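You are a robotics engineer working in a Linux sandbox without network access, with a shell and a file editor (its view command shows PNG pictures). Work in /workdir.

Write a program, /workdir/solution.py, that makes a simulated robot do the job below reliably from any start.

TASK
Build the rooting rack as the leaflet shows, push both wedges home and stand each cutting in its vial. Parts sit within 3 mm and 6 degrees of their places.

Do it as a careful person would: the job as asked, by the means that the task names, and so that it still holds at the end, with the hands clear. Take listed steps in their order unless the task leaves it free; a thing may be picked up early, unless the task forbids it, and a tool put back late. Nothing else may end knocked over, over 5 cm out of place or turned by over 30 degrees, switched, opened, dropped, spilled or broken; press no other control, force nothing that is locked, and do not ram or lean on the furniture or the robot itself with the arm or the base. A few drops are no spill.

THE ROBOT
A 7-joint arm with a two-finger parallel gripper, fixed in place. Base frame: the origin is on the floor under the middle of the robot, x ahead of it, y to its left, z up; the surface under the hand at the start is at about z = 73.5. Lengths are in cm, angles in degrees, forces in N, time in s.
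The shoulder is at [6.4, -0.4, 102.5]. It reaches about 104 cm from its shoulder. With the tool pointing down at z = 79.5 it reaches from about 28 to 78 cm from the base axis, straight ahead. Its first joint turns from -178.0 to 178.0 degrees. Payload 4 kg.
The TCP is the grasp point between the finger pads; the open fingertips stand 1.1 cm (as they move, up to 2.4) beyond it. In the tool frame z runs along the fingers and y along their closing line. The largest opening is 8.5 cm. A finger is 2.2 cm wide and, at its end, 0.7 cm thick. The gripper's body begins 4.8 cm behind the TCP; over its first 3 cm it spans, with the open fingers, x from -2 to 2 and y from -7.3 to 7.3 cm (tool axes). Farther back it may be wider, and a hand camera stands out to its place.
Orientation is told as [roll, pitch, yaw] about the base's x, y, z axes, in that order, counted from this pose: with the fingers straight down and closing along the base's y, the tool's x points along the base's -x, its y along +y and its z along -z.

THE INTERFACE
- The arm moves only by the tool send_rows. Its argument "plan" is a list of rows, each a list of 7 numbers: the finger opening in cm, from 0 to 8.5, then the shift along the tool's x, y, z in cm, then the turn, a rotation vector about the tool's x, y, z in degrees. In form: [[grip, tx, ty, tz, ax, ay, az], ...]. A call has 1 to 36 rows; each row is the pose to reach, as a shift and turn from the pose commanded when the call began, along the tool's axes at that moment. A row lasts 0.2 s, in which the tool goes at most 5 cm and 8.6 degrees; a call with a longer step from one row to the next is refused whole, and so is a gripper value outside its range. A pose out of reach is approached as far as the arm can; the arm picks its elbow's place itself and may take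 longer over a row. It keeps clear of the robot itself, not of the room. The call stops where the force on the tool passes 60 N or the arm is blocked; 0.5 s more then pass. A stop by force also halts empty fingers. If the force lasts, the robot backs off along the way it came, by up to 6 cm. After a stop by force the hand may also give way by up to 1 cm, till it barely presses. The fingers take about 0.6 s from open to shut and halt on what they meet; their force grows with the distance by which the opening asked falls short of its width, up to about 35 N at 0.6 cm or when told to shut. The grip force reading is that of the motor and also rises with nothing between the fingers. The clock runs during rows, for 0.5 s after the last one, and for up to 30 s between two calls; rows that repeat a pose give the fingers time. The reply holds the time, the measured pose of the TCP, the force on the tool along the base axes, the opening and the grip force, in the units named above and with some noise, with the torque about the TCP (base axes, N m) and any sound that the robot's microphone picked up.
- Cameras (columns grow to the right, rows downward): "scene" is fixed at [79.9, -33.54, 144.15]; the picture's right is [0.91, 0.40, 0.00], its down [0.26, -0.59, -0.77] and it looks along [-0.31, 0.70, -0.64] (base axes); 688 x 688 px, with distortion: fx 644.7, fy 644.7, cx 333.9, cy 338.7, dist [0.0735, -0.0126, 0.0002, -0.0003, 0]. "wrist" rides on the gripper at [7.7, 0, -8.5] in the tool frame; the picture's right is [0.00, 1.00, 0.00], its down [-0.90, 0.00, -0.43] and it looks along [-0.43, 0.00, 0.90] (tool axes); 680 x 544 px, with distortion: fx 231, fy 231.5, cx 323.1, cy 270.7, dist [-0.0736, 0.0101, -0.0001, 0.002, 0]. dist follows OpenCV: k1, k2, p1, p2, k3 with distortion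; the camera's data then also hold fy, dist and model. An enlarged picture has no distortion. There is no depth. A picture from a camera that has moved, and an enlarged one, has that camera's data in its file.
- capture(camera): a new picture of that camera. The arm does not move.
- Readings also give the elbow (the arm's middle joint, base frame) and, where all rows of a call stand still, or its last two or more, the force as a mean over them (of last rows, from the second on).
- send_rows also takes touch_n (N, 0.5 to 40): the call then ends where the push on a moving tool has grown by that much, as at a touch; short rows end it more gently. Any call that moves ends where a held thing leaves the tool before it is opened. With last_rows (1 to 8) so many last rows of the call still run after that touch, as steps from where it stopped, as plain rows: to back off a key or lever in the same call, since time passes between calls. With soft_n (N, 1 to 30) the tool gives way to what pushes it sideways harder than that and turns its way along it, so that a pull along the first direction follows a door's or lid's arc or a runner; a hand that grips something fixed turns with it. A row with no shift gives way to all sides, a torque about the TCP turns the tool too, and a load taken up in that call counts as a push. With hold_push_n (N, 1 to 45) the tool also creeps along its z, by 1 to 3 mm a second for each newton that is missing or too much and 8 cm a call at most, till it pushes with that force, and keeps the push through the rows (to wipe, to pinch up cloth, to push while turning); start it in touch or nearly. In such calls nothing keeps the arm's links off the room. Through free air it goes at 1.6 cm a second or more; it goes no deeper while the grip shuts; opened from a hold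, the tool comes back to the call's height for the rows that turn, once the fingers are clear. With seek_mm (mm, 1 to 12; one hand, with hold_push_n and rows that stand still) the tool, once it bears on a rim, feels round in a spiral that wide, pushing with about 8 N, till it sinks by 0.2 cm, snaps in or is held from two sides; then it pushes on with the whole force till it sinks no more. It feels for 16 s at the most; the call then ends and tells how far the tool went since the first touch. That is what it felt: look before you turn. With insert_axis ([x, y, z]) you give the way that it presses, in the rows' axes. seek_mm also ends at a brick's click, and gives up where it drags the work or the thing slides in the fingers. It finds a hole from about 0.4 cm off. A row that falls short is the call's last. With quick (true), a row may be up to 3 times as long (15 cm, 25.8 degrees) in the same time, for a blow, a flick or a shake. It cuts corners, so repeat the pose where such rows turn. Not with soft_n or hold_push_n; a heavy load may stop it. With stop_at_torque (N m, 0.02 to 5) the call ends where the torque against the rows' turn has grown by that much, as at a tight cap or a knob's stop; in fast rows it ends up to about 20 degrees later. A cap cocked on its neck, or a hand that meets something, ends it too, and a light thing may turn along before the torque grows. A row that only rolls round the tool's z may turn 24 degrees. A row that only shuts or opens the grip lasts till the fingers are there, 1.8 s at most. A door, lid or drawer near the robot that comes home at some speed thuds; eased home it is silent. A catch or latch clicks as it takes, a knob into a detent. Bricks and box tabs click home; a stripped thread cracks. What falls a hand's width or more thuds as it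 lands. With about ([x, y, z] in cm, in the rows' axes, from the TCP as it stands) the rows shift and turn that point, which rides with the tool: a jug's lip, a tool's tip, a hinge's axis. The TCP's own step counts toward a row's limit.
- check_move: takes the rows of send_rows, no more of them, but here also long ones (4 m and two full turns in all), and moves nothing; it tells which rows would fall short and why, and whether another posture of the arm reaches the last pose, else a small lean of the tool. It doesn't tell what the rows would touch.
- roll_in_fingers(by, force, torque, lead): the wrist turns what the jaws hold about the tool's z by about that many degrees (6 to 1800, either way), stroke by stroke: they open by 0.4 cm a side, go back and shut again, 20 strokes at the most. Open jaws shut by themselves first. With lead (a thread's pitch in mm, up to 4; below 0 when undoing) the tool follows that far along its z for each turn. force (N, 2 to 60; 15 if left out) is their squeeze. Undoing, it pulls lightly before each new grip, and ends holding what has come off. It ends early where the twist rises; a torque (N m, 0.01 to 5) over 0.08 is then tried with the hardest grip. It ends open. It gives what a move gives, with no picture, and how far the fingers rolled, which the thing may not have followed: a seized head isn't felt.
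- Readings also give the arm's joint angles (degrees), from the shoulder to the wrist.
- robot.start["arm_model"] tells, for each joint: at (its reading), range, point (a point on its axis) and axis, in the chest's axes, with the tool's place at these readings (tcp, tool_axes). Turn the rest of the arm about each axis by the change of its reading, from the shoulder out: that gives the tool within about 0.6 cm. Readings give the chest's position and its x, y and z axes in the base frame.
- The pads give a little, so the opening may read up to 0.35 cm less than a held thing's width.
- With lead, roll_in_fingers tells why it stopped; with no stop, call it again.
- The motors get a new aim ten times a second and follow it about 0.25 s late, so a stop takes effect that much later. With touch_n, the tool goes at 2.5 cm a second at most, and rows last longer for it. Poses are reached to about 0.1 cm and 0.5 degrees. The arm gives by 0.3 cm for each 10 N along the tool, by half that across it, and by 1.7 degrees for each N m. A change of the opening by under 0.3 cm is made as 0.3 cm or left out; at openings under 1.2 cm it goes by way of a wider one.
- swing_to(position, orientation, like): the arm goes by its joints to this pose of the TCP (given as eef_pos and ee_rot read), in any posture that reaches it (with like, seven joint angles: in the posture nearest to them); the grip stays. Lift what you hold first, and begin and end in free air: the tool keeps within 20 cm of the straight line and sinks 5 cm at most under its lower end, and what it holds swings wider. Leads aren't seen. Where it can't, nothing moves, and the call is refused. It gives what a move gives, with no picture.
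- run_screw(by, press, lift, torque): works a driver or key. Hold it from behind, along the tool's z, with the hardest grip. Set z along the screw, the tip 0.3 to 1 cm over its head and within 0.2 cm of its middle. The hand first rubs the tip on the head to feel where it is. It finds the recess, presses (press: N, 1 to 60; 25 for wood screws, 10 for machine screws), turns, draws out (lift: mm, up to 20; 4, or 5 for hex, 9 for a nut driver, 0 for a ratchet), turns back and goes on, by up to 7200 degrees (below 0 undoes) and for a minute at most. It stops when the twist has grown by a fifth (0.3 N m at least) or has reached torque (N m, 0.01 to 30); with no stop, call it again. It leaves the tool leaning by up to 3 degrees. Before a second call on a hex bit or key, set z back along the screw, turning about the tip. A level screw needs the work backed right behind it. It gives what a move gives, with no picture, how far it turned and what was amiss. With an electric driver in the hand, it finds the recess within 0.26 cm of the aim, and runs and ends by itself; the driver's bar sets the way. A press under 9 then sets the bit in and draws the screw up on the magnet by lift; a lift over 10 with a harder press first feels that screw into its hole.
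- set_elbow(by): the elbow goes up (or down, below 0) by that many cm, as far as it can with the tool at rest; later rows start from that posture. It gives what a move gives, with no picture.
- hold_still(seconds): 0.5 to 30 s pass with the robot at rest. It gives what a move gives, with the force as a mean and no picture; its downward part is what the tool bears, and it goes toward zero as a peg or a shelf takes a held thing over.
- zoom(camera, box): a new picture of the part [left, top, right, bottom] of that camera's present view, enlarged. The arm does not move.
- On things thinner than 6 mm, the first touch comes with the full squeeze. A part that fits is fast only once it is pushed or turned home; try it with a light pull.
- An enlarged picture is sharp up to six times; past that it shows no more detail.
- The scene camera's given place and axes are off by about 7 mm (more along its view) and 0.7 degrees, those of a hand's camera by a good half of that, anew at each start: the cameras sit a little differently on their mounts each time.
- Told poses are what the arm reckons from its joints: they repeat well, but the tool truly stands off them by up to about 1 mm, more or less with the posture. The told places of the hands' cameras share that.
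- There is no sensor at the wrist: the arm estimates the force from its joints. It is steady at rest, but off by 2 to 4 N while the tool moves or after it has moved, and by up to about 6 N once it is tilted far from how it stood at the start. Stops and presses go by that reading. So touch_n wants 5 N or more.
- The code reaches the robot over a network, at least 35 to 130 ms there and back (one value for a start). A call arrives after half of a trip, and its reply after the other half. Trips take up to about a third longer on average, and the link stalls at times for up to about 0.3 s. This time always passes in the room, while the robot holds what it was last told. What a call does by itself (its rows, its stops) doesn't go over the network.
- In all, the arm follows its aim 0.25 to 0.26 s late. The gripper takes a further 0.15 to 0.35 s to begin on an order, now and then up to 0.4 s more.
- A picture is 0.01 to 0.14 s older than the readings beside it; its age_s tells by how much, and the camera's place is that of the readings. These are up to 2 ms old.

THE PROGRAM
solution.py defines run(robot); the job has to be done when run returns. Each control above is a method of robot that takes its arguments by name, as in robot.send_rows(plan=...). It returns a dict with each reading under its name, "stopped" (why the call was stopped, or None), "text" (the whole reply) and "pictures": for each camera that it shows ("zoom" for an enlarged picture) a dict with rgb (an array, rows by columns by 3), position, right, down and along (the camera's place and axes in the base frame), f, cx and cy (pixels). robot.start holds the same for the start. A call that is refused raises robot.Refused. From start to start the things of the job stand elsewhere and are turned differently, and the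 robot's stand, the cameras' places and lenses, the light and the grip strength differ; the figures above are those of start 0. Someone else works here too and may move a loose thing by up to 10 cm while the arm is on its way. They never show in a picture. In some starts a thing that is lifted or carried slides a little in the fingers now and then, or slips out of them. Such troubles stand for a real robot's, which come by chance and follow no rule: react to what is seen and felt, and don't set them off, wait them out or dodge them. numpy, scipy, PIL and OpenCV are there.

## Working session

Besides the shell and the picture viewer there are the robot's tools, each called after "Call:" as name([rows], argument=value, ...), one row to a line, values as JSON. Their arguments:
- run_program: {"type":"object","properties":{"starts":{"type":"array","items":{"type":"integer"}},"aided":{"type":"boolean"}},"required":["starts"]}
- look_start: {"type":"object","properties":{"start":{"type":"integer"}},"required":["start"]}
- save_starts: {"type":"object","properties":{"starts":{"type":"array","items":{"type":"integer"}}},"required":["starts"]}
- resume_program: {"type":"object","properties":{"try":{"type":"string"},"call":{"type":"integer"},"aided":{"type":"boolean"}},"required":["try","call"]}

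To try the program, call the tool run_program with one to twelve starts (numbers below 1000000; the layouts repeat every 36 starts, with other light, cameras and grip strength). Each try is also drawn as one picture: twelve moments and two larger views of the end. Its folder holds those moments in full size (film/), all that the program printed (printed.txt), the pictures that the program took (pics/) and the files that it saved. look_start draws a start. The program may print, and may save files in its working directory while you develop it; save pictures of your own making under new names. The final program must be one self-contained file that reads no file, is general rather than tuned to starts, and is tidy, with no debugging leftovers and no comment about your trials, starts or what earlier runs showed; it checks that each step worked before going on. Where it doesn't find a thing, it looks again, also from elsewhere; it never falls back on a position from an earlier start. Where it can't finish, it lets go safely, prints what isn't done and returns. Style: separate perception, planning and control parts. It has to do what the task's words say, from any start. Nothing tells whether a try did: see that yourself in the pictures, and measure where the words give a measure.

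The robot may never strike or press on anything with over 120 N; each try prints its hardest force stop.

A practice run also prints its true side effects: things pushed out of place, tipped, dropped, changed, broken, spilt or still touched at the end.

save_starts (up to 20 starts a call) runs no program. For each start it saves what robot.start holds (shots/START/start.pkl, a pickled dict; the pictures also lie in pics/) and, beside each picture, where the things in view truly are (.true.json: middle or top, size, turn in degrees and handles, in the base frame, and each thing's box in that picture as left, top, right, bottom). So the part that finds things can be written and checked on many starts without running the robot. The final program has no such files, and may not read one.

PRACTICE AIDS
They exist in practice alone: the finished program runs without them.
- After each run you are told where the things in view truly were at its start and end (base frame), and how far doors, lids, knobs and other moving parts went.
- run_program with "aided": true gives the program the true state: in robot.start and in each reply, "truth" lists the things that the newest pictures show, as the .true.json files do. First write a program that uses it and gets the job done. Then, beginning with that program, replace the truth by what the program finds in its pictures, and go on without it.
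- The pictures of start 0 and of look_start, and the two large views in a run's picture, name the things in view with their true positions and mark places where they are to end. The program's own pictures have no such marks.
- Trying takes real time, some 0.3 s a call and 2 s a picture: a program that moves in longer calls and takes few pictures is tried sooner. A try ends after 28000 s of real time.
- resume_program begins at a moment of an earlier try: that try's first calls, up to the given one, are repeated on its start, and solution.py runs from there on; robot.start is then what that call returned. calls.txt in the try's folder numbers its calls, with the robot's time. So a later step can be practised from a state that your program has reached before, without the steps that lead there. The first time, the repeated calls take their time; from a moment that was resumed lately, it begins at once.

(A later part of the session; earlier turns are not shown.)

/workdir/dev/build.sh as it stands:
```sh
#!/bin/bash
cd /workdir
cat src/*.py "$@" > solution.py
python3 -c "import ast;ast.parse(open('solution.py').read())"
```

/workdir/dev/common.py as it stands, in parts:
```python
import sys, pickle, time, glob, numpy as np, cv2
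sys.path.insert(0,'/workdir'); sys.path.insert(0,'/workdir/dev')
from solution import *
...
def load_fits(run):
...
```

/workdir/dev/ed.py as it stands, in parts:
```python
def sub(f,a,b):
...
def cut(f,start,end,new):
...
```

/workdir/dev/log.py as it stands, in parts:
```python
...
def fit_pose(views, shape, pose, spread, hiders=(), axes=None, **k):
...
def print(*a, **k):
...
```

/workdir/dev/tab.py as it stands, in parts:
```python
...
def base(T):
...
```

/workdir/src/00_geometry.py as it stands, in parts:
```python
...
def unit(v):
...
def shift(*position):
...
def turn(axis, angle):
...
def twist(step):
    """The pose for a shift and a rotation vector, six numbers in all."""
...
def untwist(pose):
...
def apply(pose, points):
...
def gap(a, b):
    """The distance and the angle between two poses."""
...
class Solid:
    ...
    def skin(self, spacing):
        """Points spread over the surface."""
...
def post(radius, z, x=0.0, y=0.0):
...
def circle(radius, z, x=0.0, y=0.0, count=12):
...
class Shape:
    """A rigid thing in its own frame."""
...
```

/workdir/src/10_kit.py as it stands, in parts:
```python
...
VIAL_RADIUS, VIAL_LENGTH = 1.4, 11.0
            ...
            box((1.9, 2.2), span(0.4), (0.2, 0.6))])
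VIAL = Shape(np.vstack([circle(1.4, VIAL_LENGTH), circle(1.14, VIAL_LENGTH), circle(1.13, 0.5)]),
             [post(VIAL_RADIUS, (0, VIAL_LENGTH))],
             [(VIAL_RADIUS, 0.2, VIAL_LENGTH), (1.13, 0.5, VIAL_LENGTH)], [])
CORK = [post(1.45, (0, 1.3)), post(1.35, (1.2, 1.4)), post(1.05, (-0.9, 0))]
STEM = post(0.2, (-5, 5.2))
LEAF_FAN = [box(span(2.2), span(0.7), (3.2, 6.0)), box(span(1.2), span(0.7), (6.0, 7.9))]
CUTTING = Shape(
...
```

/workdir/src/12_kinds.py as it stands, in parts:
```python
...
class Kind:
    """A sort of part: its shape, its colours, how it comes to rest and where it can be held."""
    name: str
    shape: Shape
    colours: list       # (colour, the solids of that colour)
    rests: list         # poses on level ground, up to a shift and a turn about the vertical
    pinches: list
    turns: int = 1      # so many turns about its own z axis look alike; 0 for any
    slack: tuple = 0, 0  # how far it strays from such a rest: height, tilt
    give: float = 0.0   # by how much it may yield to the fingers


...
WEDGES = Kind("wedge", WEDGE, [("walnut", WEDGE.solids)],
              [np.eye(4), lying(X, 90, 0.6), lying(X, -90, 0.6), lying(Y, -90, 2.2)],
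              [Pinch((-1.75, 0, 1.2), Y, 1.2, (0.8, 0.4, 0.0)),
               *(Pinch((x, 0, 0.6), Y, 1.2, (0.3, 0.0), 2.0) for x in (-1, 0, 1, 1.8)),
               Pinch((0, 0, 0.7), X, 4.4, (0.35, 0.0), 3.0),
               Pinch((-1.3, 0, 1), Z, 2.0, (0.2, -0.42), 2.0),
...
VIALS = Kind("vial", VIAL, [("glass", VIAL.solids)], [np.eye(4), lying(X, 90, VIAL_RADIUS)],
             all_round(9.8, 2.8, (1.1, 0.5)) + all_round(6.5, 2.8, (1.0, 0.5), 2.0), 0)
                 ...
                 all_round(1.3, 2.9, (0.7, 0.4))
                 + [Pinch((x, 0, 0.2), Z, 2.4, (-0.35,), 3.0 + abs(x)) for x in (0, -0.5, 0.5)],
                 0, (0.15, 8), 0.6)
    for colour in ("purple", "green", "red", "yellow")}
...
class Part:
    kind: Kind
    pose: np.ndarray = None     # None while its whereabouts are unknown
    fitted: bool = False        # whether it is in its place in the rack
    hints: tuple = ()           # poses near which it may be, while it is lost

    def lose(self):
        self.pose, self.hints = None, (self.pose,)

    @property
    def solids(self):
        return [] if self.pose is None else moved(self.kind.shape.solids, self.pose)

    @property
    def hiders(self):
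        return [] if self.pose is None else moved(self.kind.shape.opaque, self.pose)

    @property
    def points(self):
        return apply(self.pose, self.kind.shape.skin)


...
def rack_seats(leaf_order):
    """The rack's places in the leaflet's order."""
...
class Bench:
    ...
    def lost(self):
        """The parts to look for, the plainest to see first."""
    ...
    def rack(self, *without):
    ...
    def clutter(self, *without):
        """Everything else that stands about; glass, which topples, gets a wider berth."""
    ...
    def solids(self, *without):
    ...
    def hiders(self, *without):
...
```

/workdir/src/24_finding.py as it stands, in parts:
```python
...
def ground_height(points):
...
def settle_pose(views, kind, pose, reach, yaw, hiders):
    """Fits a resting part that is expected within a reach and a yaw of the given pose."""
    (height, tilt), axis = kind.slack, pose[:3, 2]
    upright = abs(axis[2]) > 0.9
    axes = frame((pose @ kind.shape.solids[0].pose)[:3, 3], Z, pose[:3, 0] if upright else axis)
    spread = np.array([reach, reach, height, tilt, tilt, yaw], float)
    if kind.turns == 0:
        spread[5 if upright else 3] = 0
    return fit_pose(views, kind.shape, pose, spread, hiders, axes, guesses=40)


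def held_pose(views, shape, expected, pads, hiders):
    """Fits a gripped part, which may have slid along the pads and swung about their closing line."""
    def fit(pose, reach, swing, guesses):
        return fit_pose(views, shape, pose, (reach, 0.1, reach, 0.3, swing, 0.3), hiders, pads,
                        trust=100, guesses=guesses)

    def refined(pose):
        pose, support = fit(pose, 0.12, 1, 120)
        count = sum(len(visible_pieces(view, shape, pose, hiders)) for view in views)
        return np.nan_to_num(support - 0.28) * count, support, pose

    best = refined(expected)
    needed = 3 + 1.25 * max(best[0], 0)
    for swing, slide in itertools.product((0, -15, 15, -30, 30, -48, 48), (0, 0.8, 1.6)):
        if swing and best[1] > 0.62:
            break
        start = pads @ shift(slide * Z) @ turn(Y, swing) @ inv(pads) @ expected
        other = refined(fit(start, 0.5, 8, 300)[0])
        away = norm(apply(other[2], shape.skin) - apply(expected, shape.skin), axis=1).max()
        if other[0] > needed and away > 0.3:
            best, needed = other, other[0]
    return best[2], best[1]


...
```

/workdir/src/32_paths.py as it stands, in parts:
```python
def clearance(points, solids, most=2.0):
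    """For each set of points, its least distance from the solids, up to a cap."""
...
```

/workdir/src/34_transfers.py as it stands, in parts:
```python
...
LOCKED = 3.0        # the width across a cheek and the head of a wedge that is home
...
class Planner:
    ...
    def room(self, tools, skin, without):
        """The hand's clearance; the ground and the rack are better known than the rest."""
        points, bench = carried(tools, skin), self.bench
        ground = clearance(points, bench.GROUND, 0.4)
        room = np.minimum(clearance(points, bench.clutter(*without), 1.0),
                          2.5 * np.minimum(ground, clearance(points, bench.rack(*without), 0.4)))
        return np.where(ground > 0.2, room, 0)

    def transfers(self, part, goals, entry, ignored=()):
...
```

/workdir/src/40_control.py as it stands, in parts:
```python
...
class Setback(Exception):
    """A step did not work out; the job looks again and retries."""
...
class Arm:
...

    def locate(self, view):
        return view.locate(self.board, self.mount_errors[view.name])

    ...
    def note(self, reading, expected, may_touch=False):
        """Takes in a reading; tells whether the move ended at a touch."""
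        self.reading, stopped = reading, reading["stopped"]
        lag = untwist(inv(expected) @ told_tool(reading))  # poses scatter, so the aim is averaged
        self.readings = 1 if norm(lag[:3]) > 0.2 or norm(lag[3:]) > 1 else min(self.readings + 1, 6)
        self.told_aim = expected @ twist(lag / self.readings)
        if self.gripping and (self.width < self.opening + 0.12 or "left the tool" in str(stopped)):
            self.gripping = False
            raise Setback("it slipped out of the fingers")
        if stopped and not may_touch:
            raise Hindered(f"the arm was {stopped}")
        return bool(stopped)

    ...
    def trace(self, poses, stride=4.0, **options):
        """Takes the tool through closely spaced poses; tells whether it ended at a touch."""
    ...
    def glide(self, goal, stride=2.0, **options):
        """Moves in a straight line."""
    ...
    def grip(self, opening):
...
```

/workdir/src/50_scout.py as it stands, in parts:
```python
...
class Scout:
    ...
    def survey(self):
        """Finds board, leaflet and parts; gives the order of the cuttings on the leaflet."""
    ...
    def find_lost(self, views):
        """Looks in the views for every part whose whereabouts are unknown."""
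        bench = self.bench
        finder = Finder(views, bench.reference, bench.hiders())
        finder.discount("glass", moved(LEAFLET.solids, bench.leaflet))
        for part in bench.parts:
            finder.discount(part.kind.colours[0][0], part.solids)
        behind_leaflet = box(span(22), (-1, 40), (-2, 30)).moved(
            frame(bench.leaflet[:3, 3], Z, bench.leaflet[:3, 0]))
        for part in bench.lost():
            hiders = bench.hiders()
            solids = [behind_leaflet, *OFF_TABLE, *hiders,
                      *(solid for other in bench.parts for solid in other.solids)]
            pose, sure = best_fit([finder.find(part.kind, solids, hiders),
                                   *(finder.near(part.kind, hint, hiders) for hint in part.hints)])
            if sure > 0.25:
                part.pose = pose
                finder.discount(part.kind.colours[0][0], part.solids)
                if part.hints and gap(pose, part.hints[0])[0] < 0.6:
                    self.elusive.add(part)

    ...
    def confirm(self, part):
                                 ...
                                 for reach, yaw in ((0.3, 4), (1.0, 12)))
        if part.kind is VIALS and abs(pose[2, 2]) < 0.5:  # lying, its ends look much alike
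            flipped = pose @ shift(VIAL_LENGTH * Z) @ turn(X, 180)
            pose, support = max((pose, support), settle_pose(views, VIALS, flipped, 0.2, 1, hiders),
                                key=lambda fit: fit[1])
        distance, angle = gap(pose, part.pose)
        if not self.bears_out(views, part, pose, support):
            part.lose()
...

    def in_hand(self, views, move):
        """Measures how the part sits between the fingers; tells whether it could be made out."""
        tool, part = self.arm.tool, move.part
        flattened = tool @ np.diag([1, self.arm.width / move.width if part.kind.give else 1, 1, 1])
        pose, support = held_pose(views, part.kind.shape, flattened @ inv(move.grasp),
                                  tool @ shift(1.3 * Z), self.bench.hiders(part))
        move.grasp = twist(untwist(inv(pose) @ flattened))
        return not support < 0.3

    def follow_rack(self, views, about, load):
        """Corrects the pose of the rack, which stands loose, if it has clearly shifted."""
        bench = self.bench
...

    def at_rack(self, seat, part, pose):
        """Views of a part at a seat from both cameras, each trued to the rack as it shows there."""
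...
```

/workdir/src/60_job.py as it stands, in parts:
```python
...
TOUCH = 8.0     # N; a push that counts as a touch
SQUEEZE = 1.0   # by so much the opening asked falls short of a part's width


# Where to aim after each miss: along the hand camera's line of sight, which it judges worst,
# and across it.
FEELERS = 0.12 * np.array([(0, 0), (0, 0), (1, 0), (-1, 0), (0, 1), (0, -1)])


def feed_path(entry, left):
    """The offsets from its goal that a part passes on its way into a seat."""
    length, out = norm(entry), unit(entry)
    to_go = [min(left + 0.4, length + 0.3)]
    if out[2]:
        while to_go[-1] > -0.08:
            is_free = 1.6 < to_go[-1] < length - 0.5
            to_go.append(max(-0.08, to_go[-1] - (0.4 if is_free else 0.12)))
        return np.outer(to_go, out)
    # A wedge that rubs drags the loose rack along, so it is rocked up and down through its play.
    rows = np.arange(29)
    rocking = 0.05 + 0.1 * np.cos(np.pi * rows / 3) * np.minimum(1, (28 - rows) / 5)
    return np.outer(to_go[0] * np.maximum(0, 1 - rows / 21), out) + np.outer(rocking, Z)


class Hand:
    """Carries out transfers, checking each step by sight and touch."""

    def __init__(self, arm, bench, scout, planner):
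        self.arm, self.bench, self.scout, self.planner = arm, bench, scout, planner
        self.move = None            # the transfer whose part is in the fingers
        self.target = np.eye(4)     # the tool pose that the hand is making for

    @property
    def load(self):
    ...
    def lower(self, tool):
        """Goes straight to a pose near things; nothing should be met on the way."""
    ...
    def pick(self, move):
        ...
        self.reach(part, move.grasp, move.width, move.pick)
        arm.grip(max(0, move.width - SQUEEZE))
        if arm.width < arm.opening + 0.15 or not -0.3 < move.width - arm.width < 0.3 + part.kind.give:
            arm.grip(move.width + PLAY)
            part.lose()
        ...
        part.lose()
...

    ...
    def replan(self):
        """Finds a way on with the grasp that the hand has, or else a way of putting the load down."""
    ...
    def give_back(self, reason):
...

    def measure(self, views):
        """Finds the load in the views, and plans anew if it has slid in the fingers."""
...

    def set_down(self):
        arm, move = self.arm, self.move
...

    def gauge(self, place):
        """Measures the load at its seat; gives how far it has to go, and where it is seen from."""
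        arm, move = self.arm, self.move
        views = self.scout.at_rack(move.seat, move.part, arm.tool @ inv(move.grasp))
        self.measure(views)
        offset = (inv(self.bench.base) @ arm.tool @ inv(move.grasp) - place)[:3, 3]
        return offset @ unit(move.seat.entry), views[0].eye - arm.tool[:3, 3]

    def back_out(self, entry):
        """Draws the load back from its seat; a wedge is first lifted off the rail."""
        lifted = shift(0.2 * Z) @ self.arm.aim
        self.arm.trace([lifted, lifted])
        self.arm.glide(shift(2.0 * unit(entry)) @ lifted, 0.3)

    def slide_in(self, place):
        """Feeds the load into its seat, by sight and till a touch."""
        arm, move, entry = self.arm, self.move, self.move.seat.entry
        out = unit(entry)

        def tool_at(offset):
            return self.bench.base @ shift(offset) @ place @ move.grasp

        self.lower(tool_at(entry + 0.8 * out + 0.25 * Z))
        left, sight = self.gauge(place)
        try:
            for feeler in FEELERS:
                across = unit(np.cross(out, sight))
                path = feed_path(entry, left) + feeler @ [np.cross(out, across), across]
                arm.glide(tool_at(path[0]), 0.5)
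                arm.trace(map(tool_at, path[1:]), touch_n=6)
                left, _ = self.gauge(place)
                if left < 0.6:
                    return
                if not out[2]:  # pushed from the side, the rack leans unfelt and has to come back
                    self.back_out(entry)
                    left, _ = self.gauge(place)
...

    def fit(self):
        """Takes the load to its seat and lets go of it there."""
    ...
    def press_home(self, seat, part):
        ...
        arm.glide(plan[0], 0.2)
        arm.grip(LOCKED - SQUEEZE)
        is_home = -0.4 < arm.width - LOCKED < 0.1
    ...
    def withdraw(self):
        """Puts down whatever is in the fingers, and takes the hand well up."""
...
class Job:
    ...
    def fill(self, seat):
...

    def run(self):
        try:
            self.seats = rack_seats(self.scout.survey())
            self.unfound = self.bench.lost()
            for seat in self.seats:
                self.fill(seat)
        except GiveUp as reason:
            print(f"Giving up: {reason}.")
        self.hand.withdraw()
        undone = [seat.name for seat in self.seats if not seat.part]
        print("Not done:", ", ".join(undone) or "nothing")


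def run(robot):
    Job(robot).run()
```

```bash
cd /workdir; cat > /tmp/e.py <<'E'
import sys; sys.path.insert(0,'/workdir/dev'); from ed import *
# kinds
sub('src/12_kinds.py','''    give: float = 0.0   # by how much it may yield to the fingers
''','''    is_soft: bool = False

    @property
    def squeeze(self):
        """By how much the opening asked falls short of the width; a hard grip crushes a plant."""
        return 0.5 if self.is_soft else 1.0
''')
sub('src/12_kinds.py','Z, 2.4, (-0.35,)','Z, 2.45, (-0.35,)')
sub('src/12_kinds.py','0, (0.15, 8), 0.6)','0, (0.15, 8), True)')
sub('src/12_kinds.py','''    hints: tuple = ()           # poses near which it may be, while it is lost
''','''    hints: tuple = ()           # poses near which it may be, while it is lost
    evidence: float = 0.0       # how much speaks for it lying this way round and not the other
''')
sub('src/10_kit.py','''VIAL = Shape(np.vstack([circle(1.4, VIAL_LENGTH), circle(1.14, VIAL_LENGTH), circle(1.13, 0.5)]),
             [post(VIAL_RADIUS, (0, VIAL_LENGTH))],
             [(VIAL_RADIUS, 0.2, VIAL_LENGTH), (1.13, 0.5, VIAL_LENGTH)], [])
''','''VIAL = Shape(np.vstack([circle(1.4, VIAL_LENGTH), circle(1.14, VIAL_LENGTH), circle(1.13, 0.5)]),
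             [post(VIAL_RADIUS, (0, VIAL_LENGTH))],
             [(VIAL_RADIUS, 0.2, VIAL_LENGTH), (1.13, 0.5, VIAL_LENGTH)], [])
VIAL_ENDS = Shape(np.vstack([VIAL.edges, circle(1.2, 0), circle(1.4, 0.2)]), VIAL.solids, [], [])
END_FOR_END = shift(VIAL_LENGTH * Z) @ turn(X, 180)
''')
# finding
sub('src/24_finding.py','''        spread[5 if upright else 3] = 0
    return fit_pose(views, kind.shape, pose, spread, hiders, axes, guesses=40)
''','''        spread[5 if upright else 3] = 0
    pose, support = fit_pose(views, kind.shape, pose, spread, hiders, axes, guesses=40)
    body = apply(pose, kind.shape.solids[0].skin(0.3))
    sunk = ground_height(body.mean(0)) - body[:, 2].min()
    if height and sunk > 0.05:  # a single camera judges distance poorly
        spread[2] = 0
        return fit_pose(views, kind.shape, shift(sunk * Z) @ pose, spread, hiders, axes, guesses=40)
    return pose, support


def right_way_round(view, pose, hiders):
    """How much better the ends of a lying vial fit than they would the other way round."""
    as_is, reversed_ = (settle_pose([view], replace(VIALS, shape=VIAL_ENDS), way, 0.15, 0.5, hiders)[1]
                        for way in (pose, pose @ END_FOR_END))
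    return np.nan_to_num(as_is - reversed_)
''')
sub('src/24_finding.py','''    needed = 3 + 1.25 * max(best[0], 0)
''','''    needed = 3 + 1.25 * max(best[0], 0)   # the less plausible a pose, the more it has to show
''')
sub('src/24_finding.py','''        if other[0] > needed and away > 0.3:
            best, needed = other, other[0]
''','''        merit = other[0] - gap(other[2], expected)[1] / 8
        if merit > needed and away > 0.3:
            best, needed = other, merit
''')
# scout
cut('src/50_scout.py','''        if part.kind is VIALS and abs(pose[2, 2]) < 0.5:''','''        distance, angle = gap(pose, part.pose)''','''        if part.kind is VIALS and abs(pose[2, 2]) < 0.5:
            part.evidence += right_way_round(views[-1], pose, hiders)
            if part.evidence < 0:
                pose, part.evidence = pose @ END_FOR_END, -part.evidence
''')
sub('src/50_scout.py','''                part.pose = pose
                finder.discount''','''                part.pose, part.evidence = pose, 0.02
                finder.discount''')
cut('src/50_scout.py','''    def in_hand(self''','''    def follow_rack''','''    def in_hand(self, views, move):
        """How the tool stands to the part between its fingers; None if that cannot be made out."""
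        tool, part = self.arm.tool, move.part
        flattened = tool @ np.diag([1, self.arm.width / move.width if part.kind.is_soft else 1, 1, 1])
        pose, support = held_pose(views, part.kind.shape, flattened @ inv(move.grasp),
                                  tool @ shift(1.3 * Z), self.bench.hiders(part))
        if support < (0.15 if part in self.elusive else 0.26):
            return None
        return twist(untwist(inv(pose) @ flattened))

''')
# planner
sub('src/34_transfers.py','''        ground = clearance(points, bench.GROUND, 0.4)
        room = np.minimum(clearance(points, bench.clutter(*without), 1.0),
                          2.5 * np.minimum(ground, clearance(points, bench.rack(*without), 0.4)))
        return np.where(ground > 0.2, room, 0)
''','''        return np.min([np.interp(clearance(points, bench.GROUND), (0, 0.2, 0.4), (0, 0.2, 1)),
                       2.5 * clearance(points, bench.rack(*without), 0.4),
                       clearance(points, bench.clutter(*without), 1.0)], 0)
''')
sub('src/34_transfers.py','clearance(points, bench.GROUND), (0','clearance(points, bench.GROUND, 0.4), (0')
# arm
sub('src/40_control.py','''    def locate(self''','''    @property
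    def feels_something(self):
        return self.width > 0.15 and self.reading["grasp_force"] > 1.5

    def locate(self''')
sub('src/40_control.py','(self.width < self.opening + 0.12 or "left the tool" in str(stopped))','(not self.feels_something or "left the tool" in str(stopped))')
# hand
cut('src/60_job.py','''SQUEEZE = 1.0''','''class Hand:''','''
# Where to aim after each miss: along the hand camera's line of sight, which it judges worst,
# and across it.
FEELERS = 0.12 * np.array([(0, 0), (0, 0), (1, 0), (-1, 0), (0, 1), (0, -1)])


def rocked(stroke):
    """Shifts along a stroke that go up and down through the play of a wedge in its slot.

    A wedge that rubs all the way drags the loose rack along.
    """
    rows = np.arange(29)
    heights = 0.1 * np.cos(np.pi * rows / 3) * np.minimum(1, (28 - rows) / 5)
    return np.outer(np.minimum(1, rows / 21), stroke) + np.outer(heights, Z)


def feed_path(entry):
    """The offsets from its goal that a part passes on its way into a seat."""
    length, out = norm(entry), unit(entry)
    to_go = [length + 0.3]
    if not out[2]:
        return to_go[0] * out + 0.05 * Z + rocked(-to_go[0] * out)
    while to_go[-1] > -0.08:
        is_free = 1.6 < to_go[-1] < length - 0.5
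        to_go.append(max(-0.08, to_go[-1] - (0.4 if is_free else 0.12)))
    return np.outer(to_go, out)


''')
sub('src/60_job.py','''        arm.grip(max(0, move.width - SQUEEZE))
        if arm.width < arm.opening + 0.15 or not -0.3 < move.width - arm.width < 0.3 + part.kind.give:
''','''        arm.grip(max(0, move.width - part.kind.squeeze))
        if not (arm.feels_something and -0.3 < move.width - arm.width < 0.5):
''')
cut('src/60_job.py','''    def measure(self''','''    def set_down(self''','''    def adopt(self, grasp):
        """Takes over the grasp as it was measured, and plans anew if the load has slid."""
        move = self.move
        if grasp is None:
            self.scout.elusive.add(move.part)
            if move.seat:
                self.give_back("cannot be made out in the fingers")
            return
        (distance, angle), move.grasp = gap(move.grasp, grasp), grasp
        if distance > 0.5 or angle > 4:
            self.replan()
            raise Setback(f"the {move.part.kind.name} has slid in the fingers")

    def inspect(self):
        region = [apply(self.arm.tool @ inv(self.move.grasp), self.move.part.kind.shape.skin)]
        views = self.scout.sight(region) + self.scout.sight(region, "scene")[1:]
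        self.adopt(self.scout.in_hand(views, self.move))

''')
cut('src/60_job.py','''    def gauge(self''','''    def fit(self''','''    def gauge(self, place):
        """Looks at the load at its seat; gives the grasp, the way to go and the line of sight."""
        arm, move = self.arm, self.move
        views = self.scout.at_rack(move.seat, move.part, arm.tool @ inv(move.grasp))
        grasp = self.scout.in_hand(views, move)
        pose = inv(self.bench.base) @ arm.tool @ inv(move.grasp if grasp is None else grasp)
        return grasp, (pose - place)[:3, 3] @ unit(move.seat.entry), views[0].eye - arm.tool[:3, 3]

    def slide_in(self, place):
        """Feeds the load into its seat, by sight and till a touch."""
        arm, move, entry = self.arm, self.move, self.move.seat.entry
        length, out = norm(entry), unit(entry)

        def tool_at(offset):
            return self.bench.base @ shift(offset) @ place @ move.grasp

        self.lower(tool_at(entry + 0.8 * out + 0.25 * Z))
        grasp, _, sight = self.gauge(place)
        across = unit(np.cross(out, sight))
        for feeler in FEELERS:
            self.adopt(grasp)
            path = feed_path(entry) + feeler @ [np.cross(out, across), across]
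            arm.glide(tool_at(path[0]), 0.5)
            arm.trace(map(tool_at, path[1:]), touch_n=6)
            _, to_go, _ = self.gauge(place)
            if to_go < 0.6:
                return
            back = self.bench.base[:3, :3] @ out * max(1.5, length + 0.8 - to_go)
            arm.trace([shift(offset) @ arm.aim for offset in rocked(back)])
            grasp, to_go, _ = self.gauge(place)
            if to_go < length + 0.3:    # it sticks; lifting it now would lift the rack
                return
        self.give_back("would not go in")

''')
sub('src/60_job.py','arm.grip(LOCKED - SQUEEZE)','arm.grip(LOCKED - WEDGES.squeeze)')
E
python3 /tmp/e.py; dev/build.sh; grep -n "SQUEEZE\|\.give\b\|back_out\|self.measure" src/*.py; cat dev/ed.py
cat > dev/t_h0.py <<'E'
from common import *
for run,calls in (('029_start0',(251,256,262)),('024_start1',(330,358,364,369)),('023_start6',(79,))):
    F=load_fits(run); seen=set()
    for f in F:
        if f['who']=='in_hand' and f['calls'][0] in calls and f['calls'][0] not in seen:
            seen.add(f['calls'][0]); V=f['get'](); pads=f['axes']; 
            if run<'025': pads=pads@shift(0,0,1.3)
            p,s=held_pose(V,f['shape'],f['pose'],pads,f['hiders']); print(run,f['calls'],untwist(inv(pads)@p@inv(f['pose'])@pads),round(s,2))
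E
dev/py dev/t_h0.py
```

```text
src/50_scout.py:141:        flattened = tool @ np.diag([1, self.arm.width / move.width if part.kind.give else 1, 1, 1])
src/60_job.py:6:SQUEEZE = 1.0   # by so much the opening asked falls short of a part's width
src/60_job.py:92:        arm.grip(max(0, move.width - SQUEEZE))
src/60_job.py:93:        if arm.width < arm.opening + 0.15 or not -0.3 < move.width - arm.width < 0.3 + part.kind.give:
src/60_job.py:127:        self.measure(self.scout.sight(region) + self.scout.sight(region, "scene")[1:])
src/60_job.py:143:        self.measure(views)
src/60_job.py:147:    def back_out(self, entry):
src/60_job.py:173:                    self.back_out(entry)
src/60_job.py:178:                self.back_out(entry)
src/60_job.py:203:        arm.grip(LOCKED - SQUEEZE)
def sub(f,a,b):
    f='/workdir/src/'+f if not f.startswith('dev/') else '/workdir/'+f
    s=open(f).read(); assert s.count(a)==1,(f,s.count(a),a); open(f,'w').write(s.replace(a,b))
def cut(f,start,end,new):
    f='/workdir/src/'+f; s=open(f).read(); i=s.index(start); j=s.index(end,i) if end else len(s); open(f,'w').write(s[:i]+new+s[j:])
029_start0 [251, 252, 254] [-0.01  0.02 -0.01 -0.    0.07 -0.01] 0.63
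029_start0 [256, 257, 259] [ 0.03  0.02  0.03 -0.    0.05 -0.01] 0.42
029_start0 [262, 263, 265] [-0.51 -0.02  0.19  0.   46.98 -0.  ] 0.48
024_start1 [330, 331, 333] [ 0.22 -0.   -0.11 -0.   -6.1   0.  ] 0.59
024_start1 [358, 359, 361] [  0.17  -0.02   0.17  -0.   -25.33   0.  ] 0.54
024_start1 [364, 365, 367] [  0.32   0.     0.25  -0.   -30.75  -0.  ] 0.46
024_start1 [369, 370, 372] [  0.16  -0.04   0.13  -0.01 -31.67   0.01] 0.62
023_start6 [79, 80, 82] [-0.   -0.09  1.51  0.12  0.4  -0.02] 0.67Traceback (most recent call last):
  File "/tmp/e.py", line 3, in <module>
    sub('src/12_kinds.py','''    give: float = 0.0   # by how much it may yield to the fingers
    ~~~^^^^^^^^^^^^^^^^^^^^^^^^^^^^^^^^^^^^^^^^^^^^^^^^^^^^^^^^^^^^^^^^^^^^^^^^^^^^^^^^^^^^^^^
    ''','''    is_soft: bool = False
    ^^^^^^^^^^^^^^^^^^^^^^^^^^^^^^^^
    ...<4 lines>...
            return 0.5 if self.is_soft else 1.0
            ^^^^^^^^^^^^^^^^^^^^^^^^^^^^^^^^^^^
    ''')
    ^^^^
  File "/workdir/dev/ed.py", line 3, in sub
    s=open(f).read(); assert s.count(a)==1,(f,s.count(a),a); open(f,'w').write(s.replace(a,b))
      ~~~~^^^
FileNotFoundError: [Errno 2] No such file or directory: '/workdir/src/src/12_kinds.py'
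```

```bash
cd /workdir; sed -i "s#'src/#'#g" /tmp/e.py; python3 /tmp/e.py; dev/build.sh; grep -n "SQUEEZE\|\.give\b\|back_out\|self.measure" src/*.py; dev/py dev/t_h0.py
```

```text
029_start0 [251, 252, 254] [-0.01  0.02 -0.01 -0.    0.07 -0.01] 0.63
029_start0 [256, 257, 259] [ 0.03  0.02  0.03 -0.    0.05 -0.01] 0.42
029_start0 [262, 263, 265] [ 0.   -0.    0.01 -0.    0.04 -0.  ] 0.35
024_start1 [330, 331, 333] [ 0.22 -0.   -0.11 -0.   -6.1   0.  ] 0.59
024_start1 [358, 359, 361] [  0.17  -0.02   0.17  -0.   -25.33   0.  ] 0.54
024_start1 [364, 365, 367] [  0.32   0.     0.25  -0.   -30.75  -0.  ] 0.46
024_start1 [369, 370, 372] [  0.16  -0.04   0.13  -0.01 -31.67   0.01] 0.62
023_start6 [79, 80, 82] [-0.   -0.09  1.51  0.12  0.4  -0.02] 0.67
```

```bash
cd /workdir; cat > /tmp/e.py <<'E'
import sys; sys.path.insert(0,'/workdir/dev'); from ed import *
sub('60_job.py','''            if to_go < length + 0.3:    # it sticks; lifting it now would lift the rack
''','''            if not out[2] and to_go < length + 0.3:  # lifting a wedge that sticks would lift the rack
''')
cut('60_job.py','''    def run(self):''','''def run(robot)''','''    def run(self):
        try:
            self.seats = rack_seats(self.scout.survey())
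            self.unfound = self.bench.lost()
            for seat in self.seats:
                self.fill(seat)
        except (GiveUp, Setback, self.arm.robot.Refused) as reason:
            print(f"Giving up: {reason}.")
        finally:
            if self.seats:
                self.hand.withdraw()
        undone = [seat.name for seat in self.seats if not seat.part] if self.seats else ["everything"]
        print("Not done:", ", ".join(undone) or "nothing")


''')
E
python3 /tmp/e.py; dev/build.sh dev/log.py
```

```text
(no output)
```

Call:
run_program(starts=[0,2,9,42,3,4,5,7])

```text
start 0: the program ran to its end; ended at 2065 s after 1296 calls; force stops 0; side effects: rack cutting0 broken; rack cutting1 broken; picture: runs/031_start0/film.png
truly, at the start (base frame, cm): side cheek middle [37.9, 60.6, 79.6], turned -45.0 degrees; locking wedge middle [26.0, 53.2, 75.4], turned -36.0 degrees; side cheek middle [69.8, 28.7, 79.6], turned -45.0 degrees; locking wedge middle [34.3, 49.9, 75.4], turned -43.0 degrees; top rail middle [40.4, 31.2, 76.1], turned -45.0 degrees; rooting vial middle [28.7, 66.8, 79.9], turned -136.0 degrees; tradescantia cutting middle [75.2, 24.7, 75.8], turned -2.0 degrees; rooting vial middle [36.1, 83.1, 74.9], turned 136.0 degrees; pothos cutting middle [45.0, 38.3, 75.8], turned 13.0 degrees; rooting vial middle [21.6, 69.7, 79.9], turned -154.0 degrees; coleus cutting middle [64.0, 1.5, 75.8], turned 114.0 degrees; rooting vial middle [18.3, 51.0, 79.9], turned -27.0 degrees; philodendron cutting middle [73.7, 8.9, 75.8], turned -62.0 degrees; slate sign middle [30.9, 69.0, 76.8], turned -45.0 degrees; work board middle [47.7, 38.5, 76.6], turned -45.0 degrees; rooting rack base middle [52.8, 43.6, 75.4],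 turned -45.0 degrees
truly, at the end (base frame, cm): side cheek middle [43.1, 53.4, 80.2], turned -45.0 degrees; locking wedge middle [42.9, 53.5, 84.4], turned -45.0 degrees; side cheek middle [62.6, 33.8, 80.2], turned -45.0 degrees; locking wedge middle [62.7, 33.7, 84.4], turned 135.0 degrees; top rail middle [52.8, 43.6, 82.9], turned -45.0 degrees; rooting vial middle [55.1, 41.3, 80.7], turned 179.0 degrees; tradescantia cutting middle [46.1, 50.3, 87.8], turned 93.0 degrees; rooting vial middle [59.6, 36.8, 80.7], turned 28.0 degrees; pothos cutting middle [46.7, 38.7, 75.8], turned 25.0 degrees; rooting vial middle [50.6, 45.9, 80.7], turned 158.0 degrees; coleus cutting middle [64.0, 1.5, 75.8], turned 114.0 degrees; rooting vial middle [46.0, 50.4, 80.7], turned -71.0 degrees; philodendron cutting middle [73.7, 8.9, 75.8], turned -62.0 degrees; slate sign middle [50.3, 41.1, 77.2], turned -45.0 degrees; work board middle [47.7, 38.5, 76.6], turned -45.0 degrees; rooting rack base middle [52.8, 43.6, 75.4], turned -45.0 degrees
left cheek: the cheek has slid in the fingers
left wedge: the wedge is not where it was
vial 4: the vial lies otherwise than it seemed
vial 4: no vial is to be had
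vial 4: it slipped out of the fingers
vial 4: the vial would not go in
vial 4: it slipped out of the fingers
purple cutting: it slipped out of the fingers
purple cutting: the purple cutting lies otherwise than it seemed
purple cutting: the purple cutting lies otherwise than it seemed
purple cutting: the hand was held up
purple cutting: it slipped out of the fingers
purple cutting: it slipped out of the fingers
green cutting: the green cutting was not gripped
green cutting: the green cutting was not gripped
green cutting: the green cutting was not gripped
green cutting: the green cutting was not gripped
green cutting: the green cutting was not gripped
green cutting: the green cutting was not gripped
green cutting: the green cutting was not gripped
green cutting: the green cutting was not gripped
green cutting: the green cutting was not gripped
green cutting: the green cutting was not gripped
green cutting: it slipped out of the fingers
green cutting: it slipped out of the fingers
green cutting: no room for the fingers at the green cutting
green cutting: the green cutting was not gripped
green cutting: no room for the fingers at the green cutting
green cutting: the green cutting was not gripped
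Giving up: the green cutting could not be fitted.
Not done: green cutting, red cutting, yellow cutting
calls 1296 real 2243 t 2064.9

start 2: the program ran to its end; ended at 1426 s after 829 calls; force stops 0; side effects: rack cutting0 broken; picture: runs/031_start2/film.png
truly, at the start (base frame, cm): side cheek middle [34.4, 57.0, 79.6], turned -45.0 degrees; locking wedge middle [18.3, 59.3, 75.4], turned -137.0 degrees; side cheek middle [66.2, 25.2, 79.6], turned -45.0 degrees; locking wedge middle [63.2, 37.2, 75.4], turned 144.0 degrees; top rail middle [36.9, 27.7, 76.1], turned -45.0 degrees; rooting vial middle [28.2, 46.5, 79.9], turned 73.0 degrees; tradescantia cutting middle [74.9, 28.0, 75.0], turned -61.0 degrees; rooting vial middle [24.9, 60.8, 79.9], turned -147.0 degrees; pothos cutting middle [71.8, 3.6, 75.8], turned 10.0 degrees; rooting vial middle [23.1, 51.2, 79.9], turned 95.0 degrees; coleus cutting middle [66.0, 0.9, 75.8], turned -9.0 degrees; rooting vial middle [12.2, 56.9, 79.9], turned 148.0 degrees; philodendron cutting middle [58.0, -0.1, 75.6], turned -55.0 degrees; slate sign middle [27.3, 65.5, 76.8], turned -45.0 degrees
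truly, at the end (base frame, cm): side cheek middle [39.5, 49.9, 80.2], turned -45.0 degrees; locking wedge middle [39.4, 50.1, 84.4], turned -45.0 degrees; side cheek middle [59.0, 30.3, 80.2], turned -45.0 degrees; locking wedge middle [59.1, 30.1, 84.4], turned 135.0 degrees; top rail middle [49.3, 40.1, 82.9], turned -45.0 degrees; rooting vial middle [42.5, 46.9, 80.7], turned 73.0 degrees; tradescantia cutting middle [50.6, 26.7, 76.2], turned 131.0 degrees; rooting vial middle [51.6, 37.9, 80.7], turned -147.0 degrees; pothos cutting middle [71.8, 3.6, 75.8], turned 10.0 degrees; rooting vial middle [47.0, 42.4, 80.7], turned 95.0 degrees; coleus cutting middle [66.0, 0.9, 75.8], turned -9.0 degrees; rooting vial middle [56.1, 33.3, 80.7], turned 148.0 degrees; philodendron cutting middle [58.0, -0.1, 75.6], turned -55.0 degrees; slate sign middle [46.8, 37.6, 77.2], turned -45.0 degrees; work board middle [44.1, 34.9, 76.6], turned -45.0 degrees; rooting rack base middle [49.3, 40.1, 75.4], turned -45.0 degrees
left cheek: something close by is not where it was
vial 1: something close by is not where it was
purple cutting: the purple cutting was not gripped
purple cutting: the purple cutting was not gripped
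purple cutting: the purple cutting lies otherwise than it seemed
purple cutting: the hand was held up
purple cutting: no purple cutting is to be had
purple cutting: the arm was stopped in row 1: the held thing left the tool; the commanded pose is now the measured one
purple cutting: the purple cutting lies otherwise than it seemed
purple cutting: the purple cutting was not gripped
purple cutting: it slipped out of the fingers
purple cutting: the purple cutting was not gripped
Giving up: the purple cutting could not be fitted.
Not done: purple cutting, green cutting, red cutting, yellow cutting
calls 829 real 1520 t 1425.5

start 9: the program ran to its end; ended at 1557 s after 1029 calls; force stops 0; side effects: rack cutting0 broken; rack cutting1 broken; picture: runs/031_start9/film.png
truly, at the start (base frame, cm): side cheek middle [59.7, 21.0, 79.6], turned -90.0 degrees; locking wedge middle [47.2, 5.1, 75.4], turned 37.0 degrees; side cheek middle [59.7, -24.0, 79.6], turned -90.0 degrees; locking wedge middle [39.9, -36.4, 75.4], turned -162.0 degrees; top rail middle [40.7, -1.5, 76.1], turned -90.0 degrees; rooting vial middle [42.3, 37.9, 79.9], turned 75.0 degrees; tradescantia cutting middle [54.9, -38.2, 75.8], turned 158.0 degrees; rooting vial middle [74.4, 26.2, 74.9], turned -88.0 degrees; pothos cutting middle [48.2, -3.7, 75.8], turned 3.0 degrees; rooting vial middle [47.8, 24.4, 79.9], turned 89.0 degrees; coleus cutting middle [51.7, -29.2, 75.8], turned 123.0 degrees; rooting vial middle [66.5, 10.3, 79.9], turned 4.0 degrees; philodendron cutting middle [45.5, -41.4, 75.8], turned -96.0 degrees; slate sign middle [60.7, 32.0, 76.8], turned -90.0 degrees; work board middle [50.9, -1.5, 76.6], turned -90.0 degrees; rooting rack base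 middle [58.1, -1.5, 75.4], turned -90.0 degrees
truly, at the end (base frame, cm): side cheek middle [58.1, 12.3, 80.2], turned -90.0 degrees; locking wedge middle [58.1, 12.6, 84.4], turned -90.0 degrees; side cheek middle [58.2, -15.3, 80.2], turned -90.0 degrees; locking wedge middle [58.2, -15.5, 84.4], turned 90.0 degrees; top rail middle [58.1, -1.5, 82.9], turned -90.0 degrees; rooting vial middle [58.1, -4.6, 80.7], turned -15.0 degrees; tradescantia cutting middle [58.1, 8.1, 87.8], turned -156.0 degrees; rooting vial middle [58.1, -11.1, 80.7], turned -60.0 degrees; pothos cutting middle [58.2, 1.7, 87.7], turned 132.0 degrees; rooting vial middle [58.2, 1.8, 80.7], turned 155.0 degrees; coleus cutting middle [58.1, -4.7, 87.7], turned 174.0 degrees; rooting vial middle [58.2, 8.1, 80.7], turned 19.0 degrees; philodendron cutting middle [58.1, -11.1, 87.8], turned 134.0 degrees; slate sign middle [54.7, -1.5, 77.2], turned -90.0 degrees; rooting rack base middle [58.2, -1.5, 75.4], turned -90.0 degrees; work board middle [50.9, -1.5, 76.6], turned -90.0 degrees
left cheek: the cheek has slid in the fingers
vial 2: the vial would not go in
vial 2: the vial has slid in the fingers
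vial 2: the vial would not go in
purple cutting: it slipped out of the fingers
purple cutting: it slipped out of the fingers
purple cutting: it slipped out of the fingers
green cutting: it slipped out of the fingers
green cutting: it slipped out of the fingers
Not done: nothing
calls 1028 real 2021 t 1556.5

start 42: the program ran to its end; ended at 1160 s after 774 calls; force stops 0; side effects: none; picture: runs/031_start42/film.png
truly, at the start (base frame, cm): side cheek middle [27.3, 50.0, 79.6], turned -45.0 degrees; locking wedge middle [24.6, 66.0, 74.1], turned -44.0 degrees; side cheek middle [59.1, 18.1, 79.6], turned -45.0 degrees; locking wedge middle [49.4, 11.2, 75.4], turned -102.0 degrees; top rail middle [29.8, 20.6, 76.1], turned -45.0 degrees; rooting vial middle [38.1, 25.5, 79.9], turned 130.0 degrees; tradescantia cutting middle [62.0, 2.4, 75.8], turned 135.0 degrees; rooting vial middle [27.3, 33.0, 79.9], turned -179.0 degrees; pothos cutting middle [59.5, -9.7, 75.7], turned 42.0 degrees; rooting vial middle [48.2, 38.1, 79.9], turned 32.0 degrees; coleus cutting middle [44.0, 2.7, 75.8], turned -100.0 degrees; rooting vial middle [41.1, 45.3, 79.9], turned 158.0 degrees; philodendron cutting middle [57.9, 8.4, 75.8], turned -63.0 degrees; slate sign middle [20.3, 58.4, 76.8], turned -45.0 degrees; work board middle [37.1, 27.9, 76.6], turned -45.0 degrees; rooting rack base middle [42.2, 33.0, 75.4], turned -45.0 degrees
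truly, at the end (base frame, cm): side cheek middle [32.5, 42.8, 80.2], turned -45.0 degrees; locking wedge middle [32.3, 42.9, 84.4], turned -45.0 degrees; side cheek middle [52.0, 23.3, 80.2], turned -45.0 degrees; locking wedge middle [52.1, 23.1, 84.4], turned 135.0 degrees; top rail middle [42.2, 33.0, 82.9], turned -45.0 degrees; rooting vial middle [44.5, 30.8, 80.7], turned 144.0 degrees; tradescantia cutting middle [35.4, 39.8, 87.8], turned 99.0 degrees; rooting vial middle [49.0, 26.2, 80.7], turned -179.0 degrees; pothos cutting middle [39.9, 35.3, 87.7], turned -164.0 degrees; rooting vial middle [39.9, 35.2, 80.7], turned 47.0 degrees; coleus cutting middle [44.5, 30.8, 87.7], turned -162.0 degrees; rooting vial middle [35.4, 39.9, 80.7], turned 143.0 degrees; philodendron cutting middle [49.0, 26.3, 87.8], turned -164.0 degrees; slate sign middle [39.7, 30.6, 77.2], turned -45.0 degrees; rooting rack base middle [42.2, 33.0, 75.4], turned -45.0 degrees; work board middle [37.1, 27.9, 76.6], turned -45.0 degrees
purple cutting: it slipped out of the fingers
Not done: nothing
calls 764 real 1466 t 1160.2

start 3: the program ran to its end; ended at 1089 s after 764 calls; force stops 0; side effects: rack cutting0 on the floor; rack cutting0 broken; picture: runs/031_start3/film.png
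truly, at the start (base frame, cm): side cheek middle [41.5, 50.0, 79.6], turned -45.0 degrees; locking wedge middle [15.0, 45.2, 75.4], turned -64.0 degrees; side cheek middle [73.3, 18.1, 79.6], turned -45.0 degrees; locking wedge middle [77.9, -4.7, 75.4], turned -102.0 degrees; top rail middle [43.9, 20.6, 76.1], turned -45.0 degrees; rooting vial middle [31.1, 56.1, 79.9], turned -48.0 degrees; tradescantia cutting middle [59.3, -0.1, 75.8], turned -142.0 degrees; rooting vial middle [55.2, 45.0, 79.9], turned 7.0 degrees; pothos cutting middle [77.8, 9.2, 75.8], turned 86.0 degrees; rooting vial middle [38.5, 35.7, 79.9], turned 91.0 degrees; coleus cutting middle [56.7, 20.2, 75.8], turned 33.0 degrees; rooting vial middle [61.7, 39.0, 79.9], turned -46.0 degrees; philodendron cutting middle [69.0, -7.4, 75.8], turned 42.0 degrees; slate sign middle [34.4, 58.4, 76.8], turned -45.0 degrees
truly, at the end (base frame, cm): side cheek middle [46.6, 42.8, 80.2], turned -45.0 degrees; locking wedge middle [46.4, 43.0, 84.4], turned -45.0 degrees; side cheek middle [66.0, 23.1, 80.2], turned -45.0 degrees; locking wedge middle [66.2, 23.0, 84.4], turned 135.0 degrees; top rail middle [56.4, 32.9, 82.9], turned -45.0 degrees; rooting vial middle [63.1, 26.1, 80.7], turned -123.0 degrees; tradescantia cutting middle [71.6, -17.1, 1.3], turned -71.0 degrees; rooting vial middle [49.6, 39.8, 80.7], turned 21.0 degrees; pothos cutting middle [77.8, 9.2, 75.8], turned 86.0 degrees; rooting vial middle [58.6, 30.7, 80.7], turned 49.0 degrees; coleus cutting middle [56.7, 20.2, 75.8], turned 33.0 degrees; rooting vial middle [54.1, 35.3, 80.7], turned -32.0 degrees; philodendron cutting middle [69.0, -7.4, 75.8], turned 42.0 degrees; slate sign middle [53.9, 30.5, 77.2],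 turned -45.0 degrees; work board middle [51.2, 27.9, 76.6], turned -45.0 degrees; rooting rack base middle [56.3, 32.9, 75.4], turned -45.0 degrees
right cheek: the cheek has slid in the fingers
purple cutting: the purple cutting was not gripped
purple cutting: it slipped out of the fingers
purple cutting: no purple cutting is to be had
purple cutting: no purple cutting is to be had
purple cutting: no purple cutting is to be had
purple cutting: no purple cutting is to be had
purple cutting: no purple cutting is to be had
purple cutting: no purple cutting is to be had
purple cutting: no purple cutting is to be had
purple cutting: no purple cutting is to be had
purple cutting: no purple cutting is to be had
purple cutting: no purple cutting is to be had
purple cutting: no purple cutting is to be had
purple cutting: no purple cutting is to be had
purple cutting: no purple cutting is to be had
purple cutting: no purple cutting is to be had
Giving up: the purple cutting could not be fitted.
Not done: purple cutting, green cutting, red cutting, yellow cutting
calls 764 real 1283 t 1089.1

start 4: the program ran to its end; ended at 871 s after 655 calls; force stops 0; side effects: none; picture: runs/031_start4/film.png
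truly, at the start (base frame, cm): side cheek middle [54.6, 11.0, 79.6], turned -90.0 degrees; locking wedge middle [61.1, -17.9, 75.4], turned -93.0 degrees; side cheek middle [54.7, -34.0, 79.6], turned -90.0 degrees; locking wedge middle [32.2, 8.5, 75.4], turned 179.0 degrees; top rail middle [35.7, -11.5, 76.1], turned -90.0 degrees; rooting vial middle [38.5, 29.5, 79.9], turned 105.0 degrees; tradescantia cutting middle [37.1, -48.6, 75.8], turned -45.0 degrees; rooting vial middle [46.1, 24.3, 79.9], turned -13.0 degrees; pothos cutting middle [54.1, -48.6, 75.8], turned 119.0 degrees; rooting vial middle [58.6, 29.7, 79.9], turned 5.0 degrees; coleus cutting middle [41.5, -30.5, 75.8], turned 88.0 degrees; rooting vial middle [51.2, 17.6, 79.9], turned 17.0 degrees; philodendron cutting middle [47.0, -52.1, 75.8], turned -156.0 degrees; slate sign middle [55.6, 22.0, 76.8], turned -90.0 degrees; rooting rack base middle [53.2, -11.5, 75.4], turned -90.0 degrees; work board middle [45.9, -11.5, 76.6], turned -90.0 degrees
truly, at the end (base frame, cm): side cheek middle [53.2, 2.3, 80.2], turned -90.0 degrees; locking wedge middle [53.2, -25.5, 84.4], turned 90.0 degrees; side cheek middle [53.2, -25.2, 80.2], turned -90.0 degrees; locking wedge middle [53.2, 2.6, 84.4], turned -90.0 degrees; top rail middle [53.3, -11.4, 82.9], turned -90.0 degrees; rooting vial middle [53.2, -21.0, 80.7], turned 105.0 degrees; tradescantia cutting middle [53.2, -1.9, 87.8], turned 23.0 degrees; rooting vial middle [53.3, -8.3, 80.7], turned -7.0 degrees; pothos cutting middle [53.3, -8.3, 87.7], turned 150.0 degrees; rooting vial middle [53.3, -14.6, 80.7], turned -10.0 degrees; coleus cutting middle [53.3, -14.6, 87.7], turned 158.0 degrees; rooting vial middle [53.2,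 -1.8, 80.7], turned 17.0 degrees; philodendron cutting middle [53.2, -21.1, 87.8], turned 135.0 degrees; slate sign middle [49.7, -11.5, 77.8], turned -90.0 degrees; rooting rack base middle [53.2, -11.5, 75.4], turned -90.0 degrees; work board middle [45.9, -11.5, 76.6], turned -90.0 degrees
slate: something close by is not where it was
slate: the slate is not where it was
slate: the slate has slid in the fingers
slate: the slate has slid in the fingers
Not done: nothing
calls 655 real 1194 t 870.8

start 5: the program ran to its end; ended at 951 s after 780 calls; force stops 0; side effects: none; picture: runs/031_start5/film.png
truly, at the start (base frame, cm): side cheek middle [34.4, 64.1, 79.6], turned -45.0 degrees; locking wedge middle [40.6, 42.4, 75.4], turned -122.0 degrees; side cheek middle [66.2, 32.3, 79.6], turned -45.0 degrees; locking wedge middle [65.0, 7.0, 75.4], turned -45.0 degrees; top rail middle [36.9, 34.8, 76.1], turned -45.0 degrees; rooting vial middle [30.0, 51.2, 79.9], turned 56.0 degrees; tradescantia cutting middle [73.1, 29.9, 75.8], turned -74.0 degrees; rooting vial middle [24.6, 55.2, 79.9], turned 135.0 degrees; pothos cutting middle [43.9, 37.8, 75.8], turned 81.0 degrees; rooting vial middle [18.7, 45.4, 79.9], turned 170.0 degrees; coleus cutting middle [50.0, 15.6, 75.8], turned 69.0 degrees; rooting vial middle [19.3, 77.1, 79.9], turned 31.0 degrees; philodendron cutting middle [76.0, 17.8, 75.8], turned 134.0 degrees; slate sign middle [27.3, 72.6, 76.8], turned -45.0 degrees; work board middle [44.1, 42.0, 76.6], turned -45.0 degrees
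truly, at the end (base frame, cm): side cheek middle [39.5, 56.9, 80.2], turned -45.0 degrees; locking wedge middle [39.4, 57.0, 84.4], turned -45.0 degrees; side cheek middle [59.0, 37.3, 80.2], turned -45.0 degrees; locking wedge middle [59.2, 37.2, 84.4], turned 135.0 degrees; top rail middle [49.3, 47.1, 82.9], turned -45.0 degrees; rooting vial middle [42.5, 53.9, 80.7], turned 27.0 degrees; tradescantia cutting middle [42.5, 53.9, 87.8], turned 114.0 degrees; rooting vial middle [51.6, 44.9, 80.7], turned 135.0 degrees; pothos cutting middle [47.1, 49.3, 87.7], turned 166.0 degrees; rooting vial middle [47.1, 49.4, 80.7], turned 111.0 degrees; coleus cutting middle [51.6, 44.8, 87.7], turned -147.0 degrees; rooting vial middle [56.1, 40.3, 80.7], turned -44.0 degrees; philodendron cutting middle [56.1, 40.2, 87.8], turned 151.0 degrees; slate sign middle [46.8, 44.7, 77.2], turned -45.0 degrees; rooting rack base middle [49.3, 47.1, 75.4], turned -45.0 degrees; work board middle [44.1, 42.0, 76.6], turned -45.0 degrees
vial 2: the vial would not go in
vial 3: the vial does not sit in its place
Not done: nothing
calls 779 real 1443 t 951.4

start 7: the program ran to its end; ended at 898 s after 668 calls; force stops 0; side effects: none; picture: runs/031_start7/film.png
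truly, at the start (base frame, cm): side cheek middle [34.4, 57.0, 79.6], turned -45.0 degrees; locking wedge middle [14.0, 62.7, 75.4], turned -37.0 degrees; side cheek middle [66.2, 25.2, 79.6], turned -45.0 degrees; locking wedge middle [48.1, 11.3, 75.4], turned -125.0 degrees; top rail middle [36.9, 27.7, 76.1], turned -45.0 degrees; rooting vial middle [13.1, 45.9, 79.9], turned 113.0 degrees; tradescantia cutting middle [71.4, 18.6, 75.8], turned 54.0 degrees; rooting vial middle [9.7, 56.1, 79.9], turned -104.0 degrees; pothos cutting middle [73.0, 5.4, 75.8], turned -29.0 degrees; rooting vial middle [27.8, 45.0, 79.9], turned -6.0 degrees; coleus cutting middle [59.2, 13.4, 75.8], turned -139.0 degrees; rooting vial middle [31.5, 69.0, 79.9], turned -33.0 degrees; philodendron cutting middle [57.2, 3.8, 75.8], turned 14.0 degrees; slate sign middle [27.3, 65.5, 76.8], turned -45.0 degrees
truly, at the end (base frame, cm): side cheek middle [39.5, 49.8, 80.2], turned -45.0 degrees; locking wedge middle [39.4, 50.0, 84.4], turned -45.0 degrees; side cheek middle [59.1, 30.3, 80.2], turned -45.0 degrees; locking wedge middle [59.2, 30.2, 84.4], turned 135.0 degrees; top rail middle [49.3, 40.1, 82.9], turned -45.0 degrees; rooting vial middle [51.6, 37.8, 80.7], turned 113.0 degrees; tradescantia cutting middle [42.5, 46.9, 87.8], turned -159.0 degrees; rooting vial middle [56.1, 33.2, 80.7], turned -103.0 degrees; pothos cutting middle [47.1, 42.3, 87.7], turned -179.0 degrees; rooting vial middle [42.5, 46.9, 80.7], turned -36.0 degrees; coleus cutting middle [51.6, 37.8, 87.7], turned 175.0 degrees; rooting vial middle [47.1, 42.3, 80.7], turned -33.0 degrees; philodendron cutting middle [56.2, 33.2, 87.8], turned 151.0 degrees; slate sign middle [46.8, 37.6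, 77.2], turned -45.0 degrees; rooting rack base middle [49.3, 40.1, 75.4], turned -45.0 degrees; work board middle [44.1, 34.9, 76.6], turned -45.0 degrees
vial 2: the vial is not where it was
Not done: nothing
calls 664 real 1205 t 897.7
```

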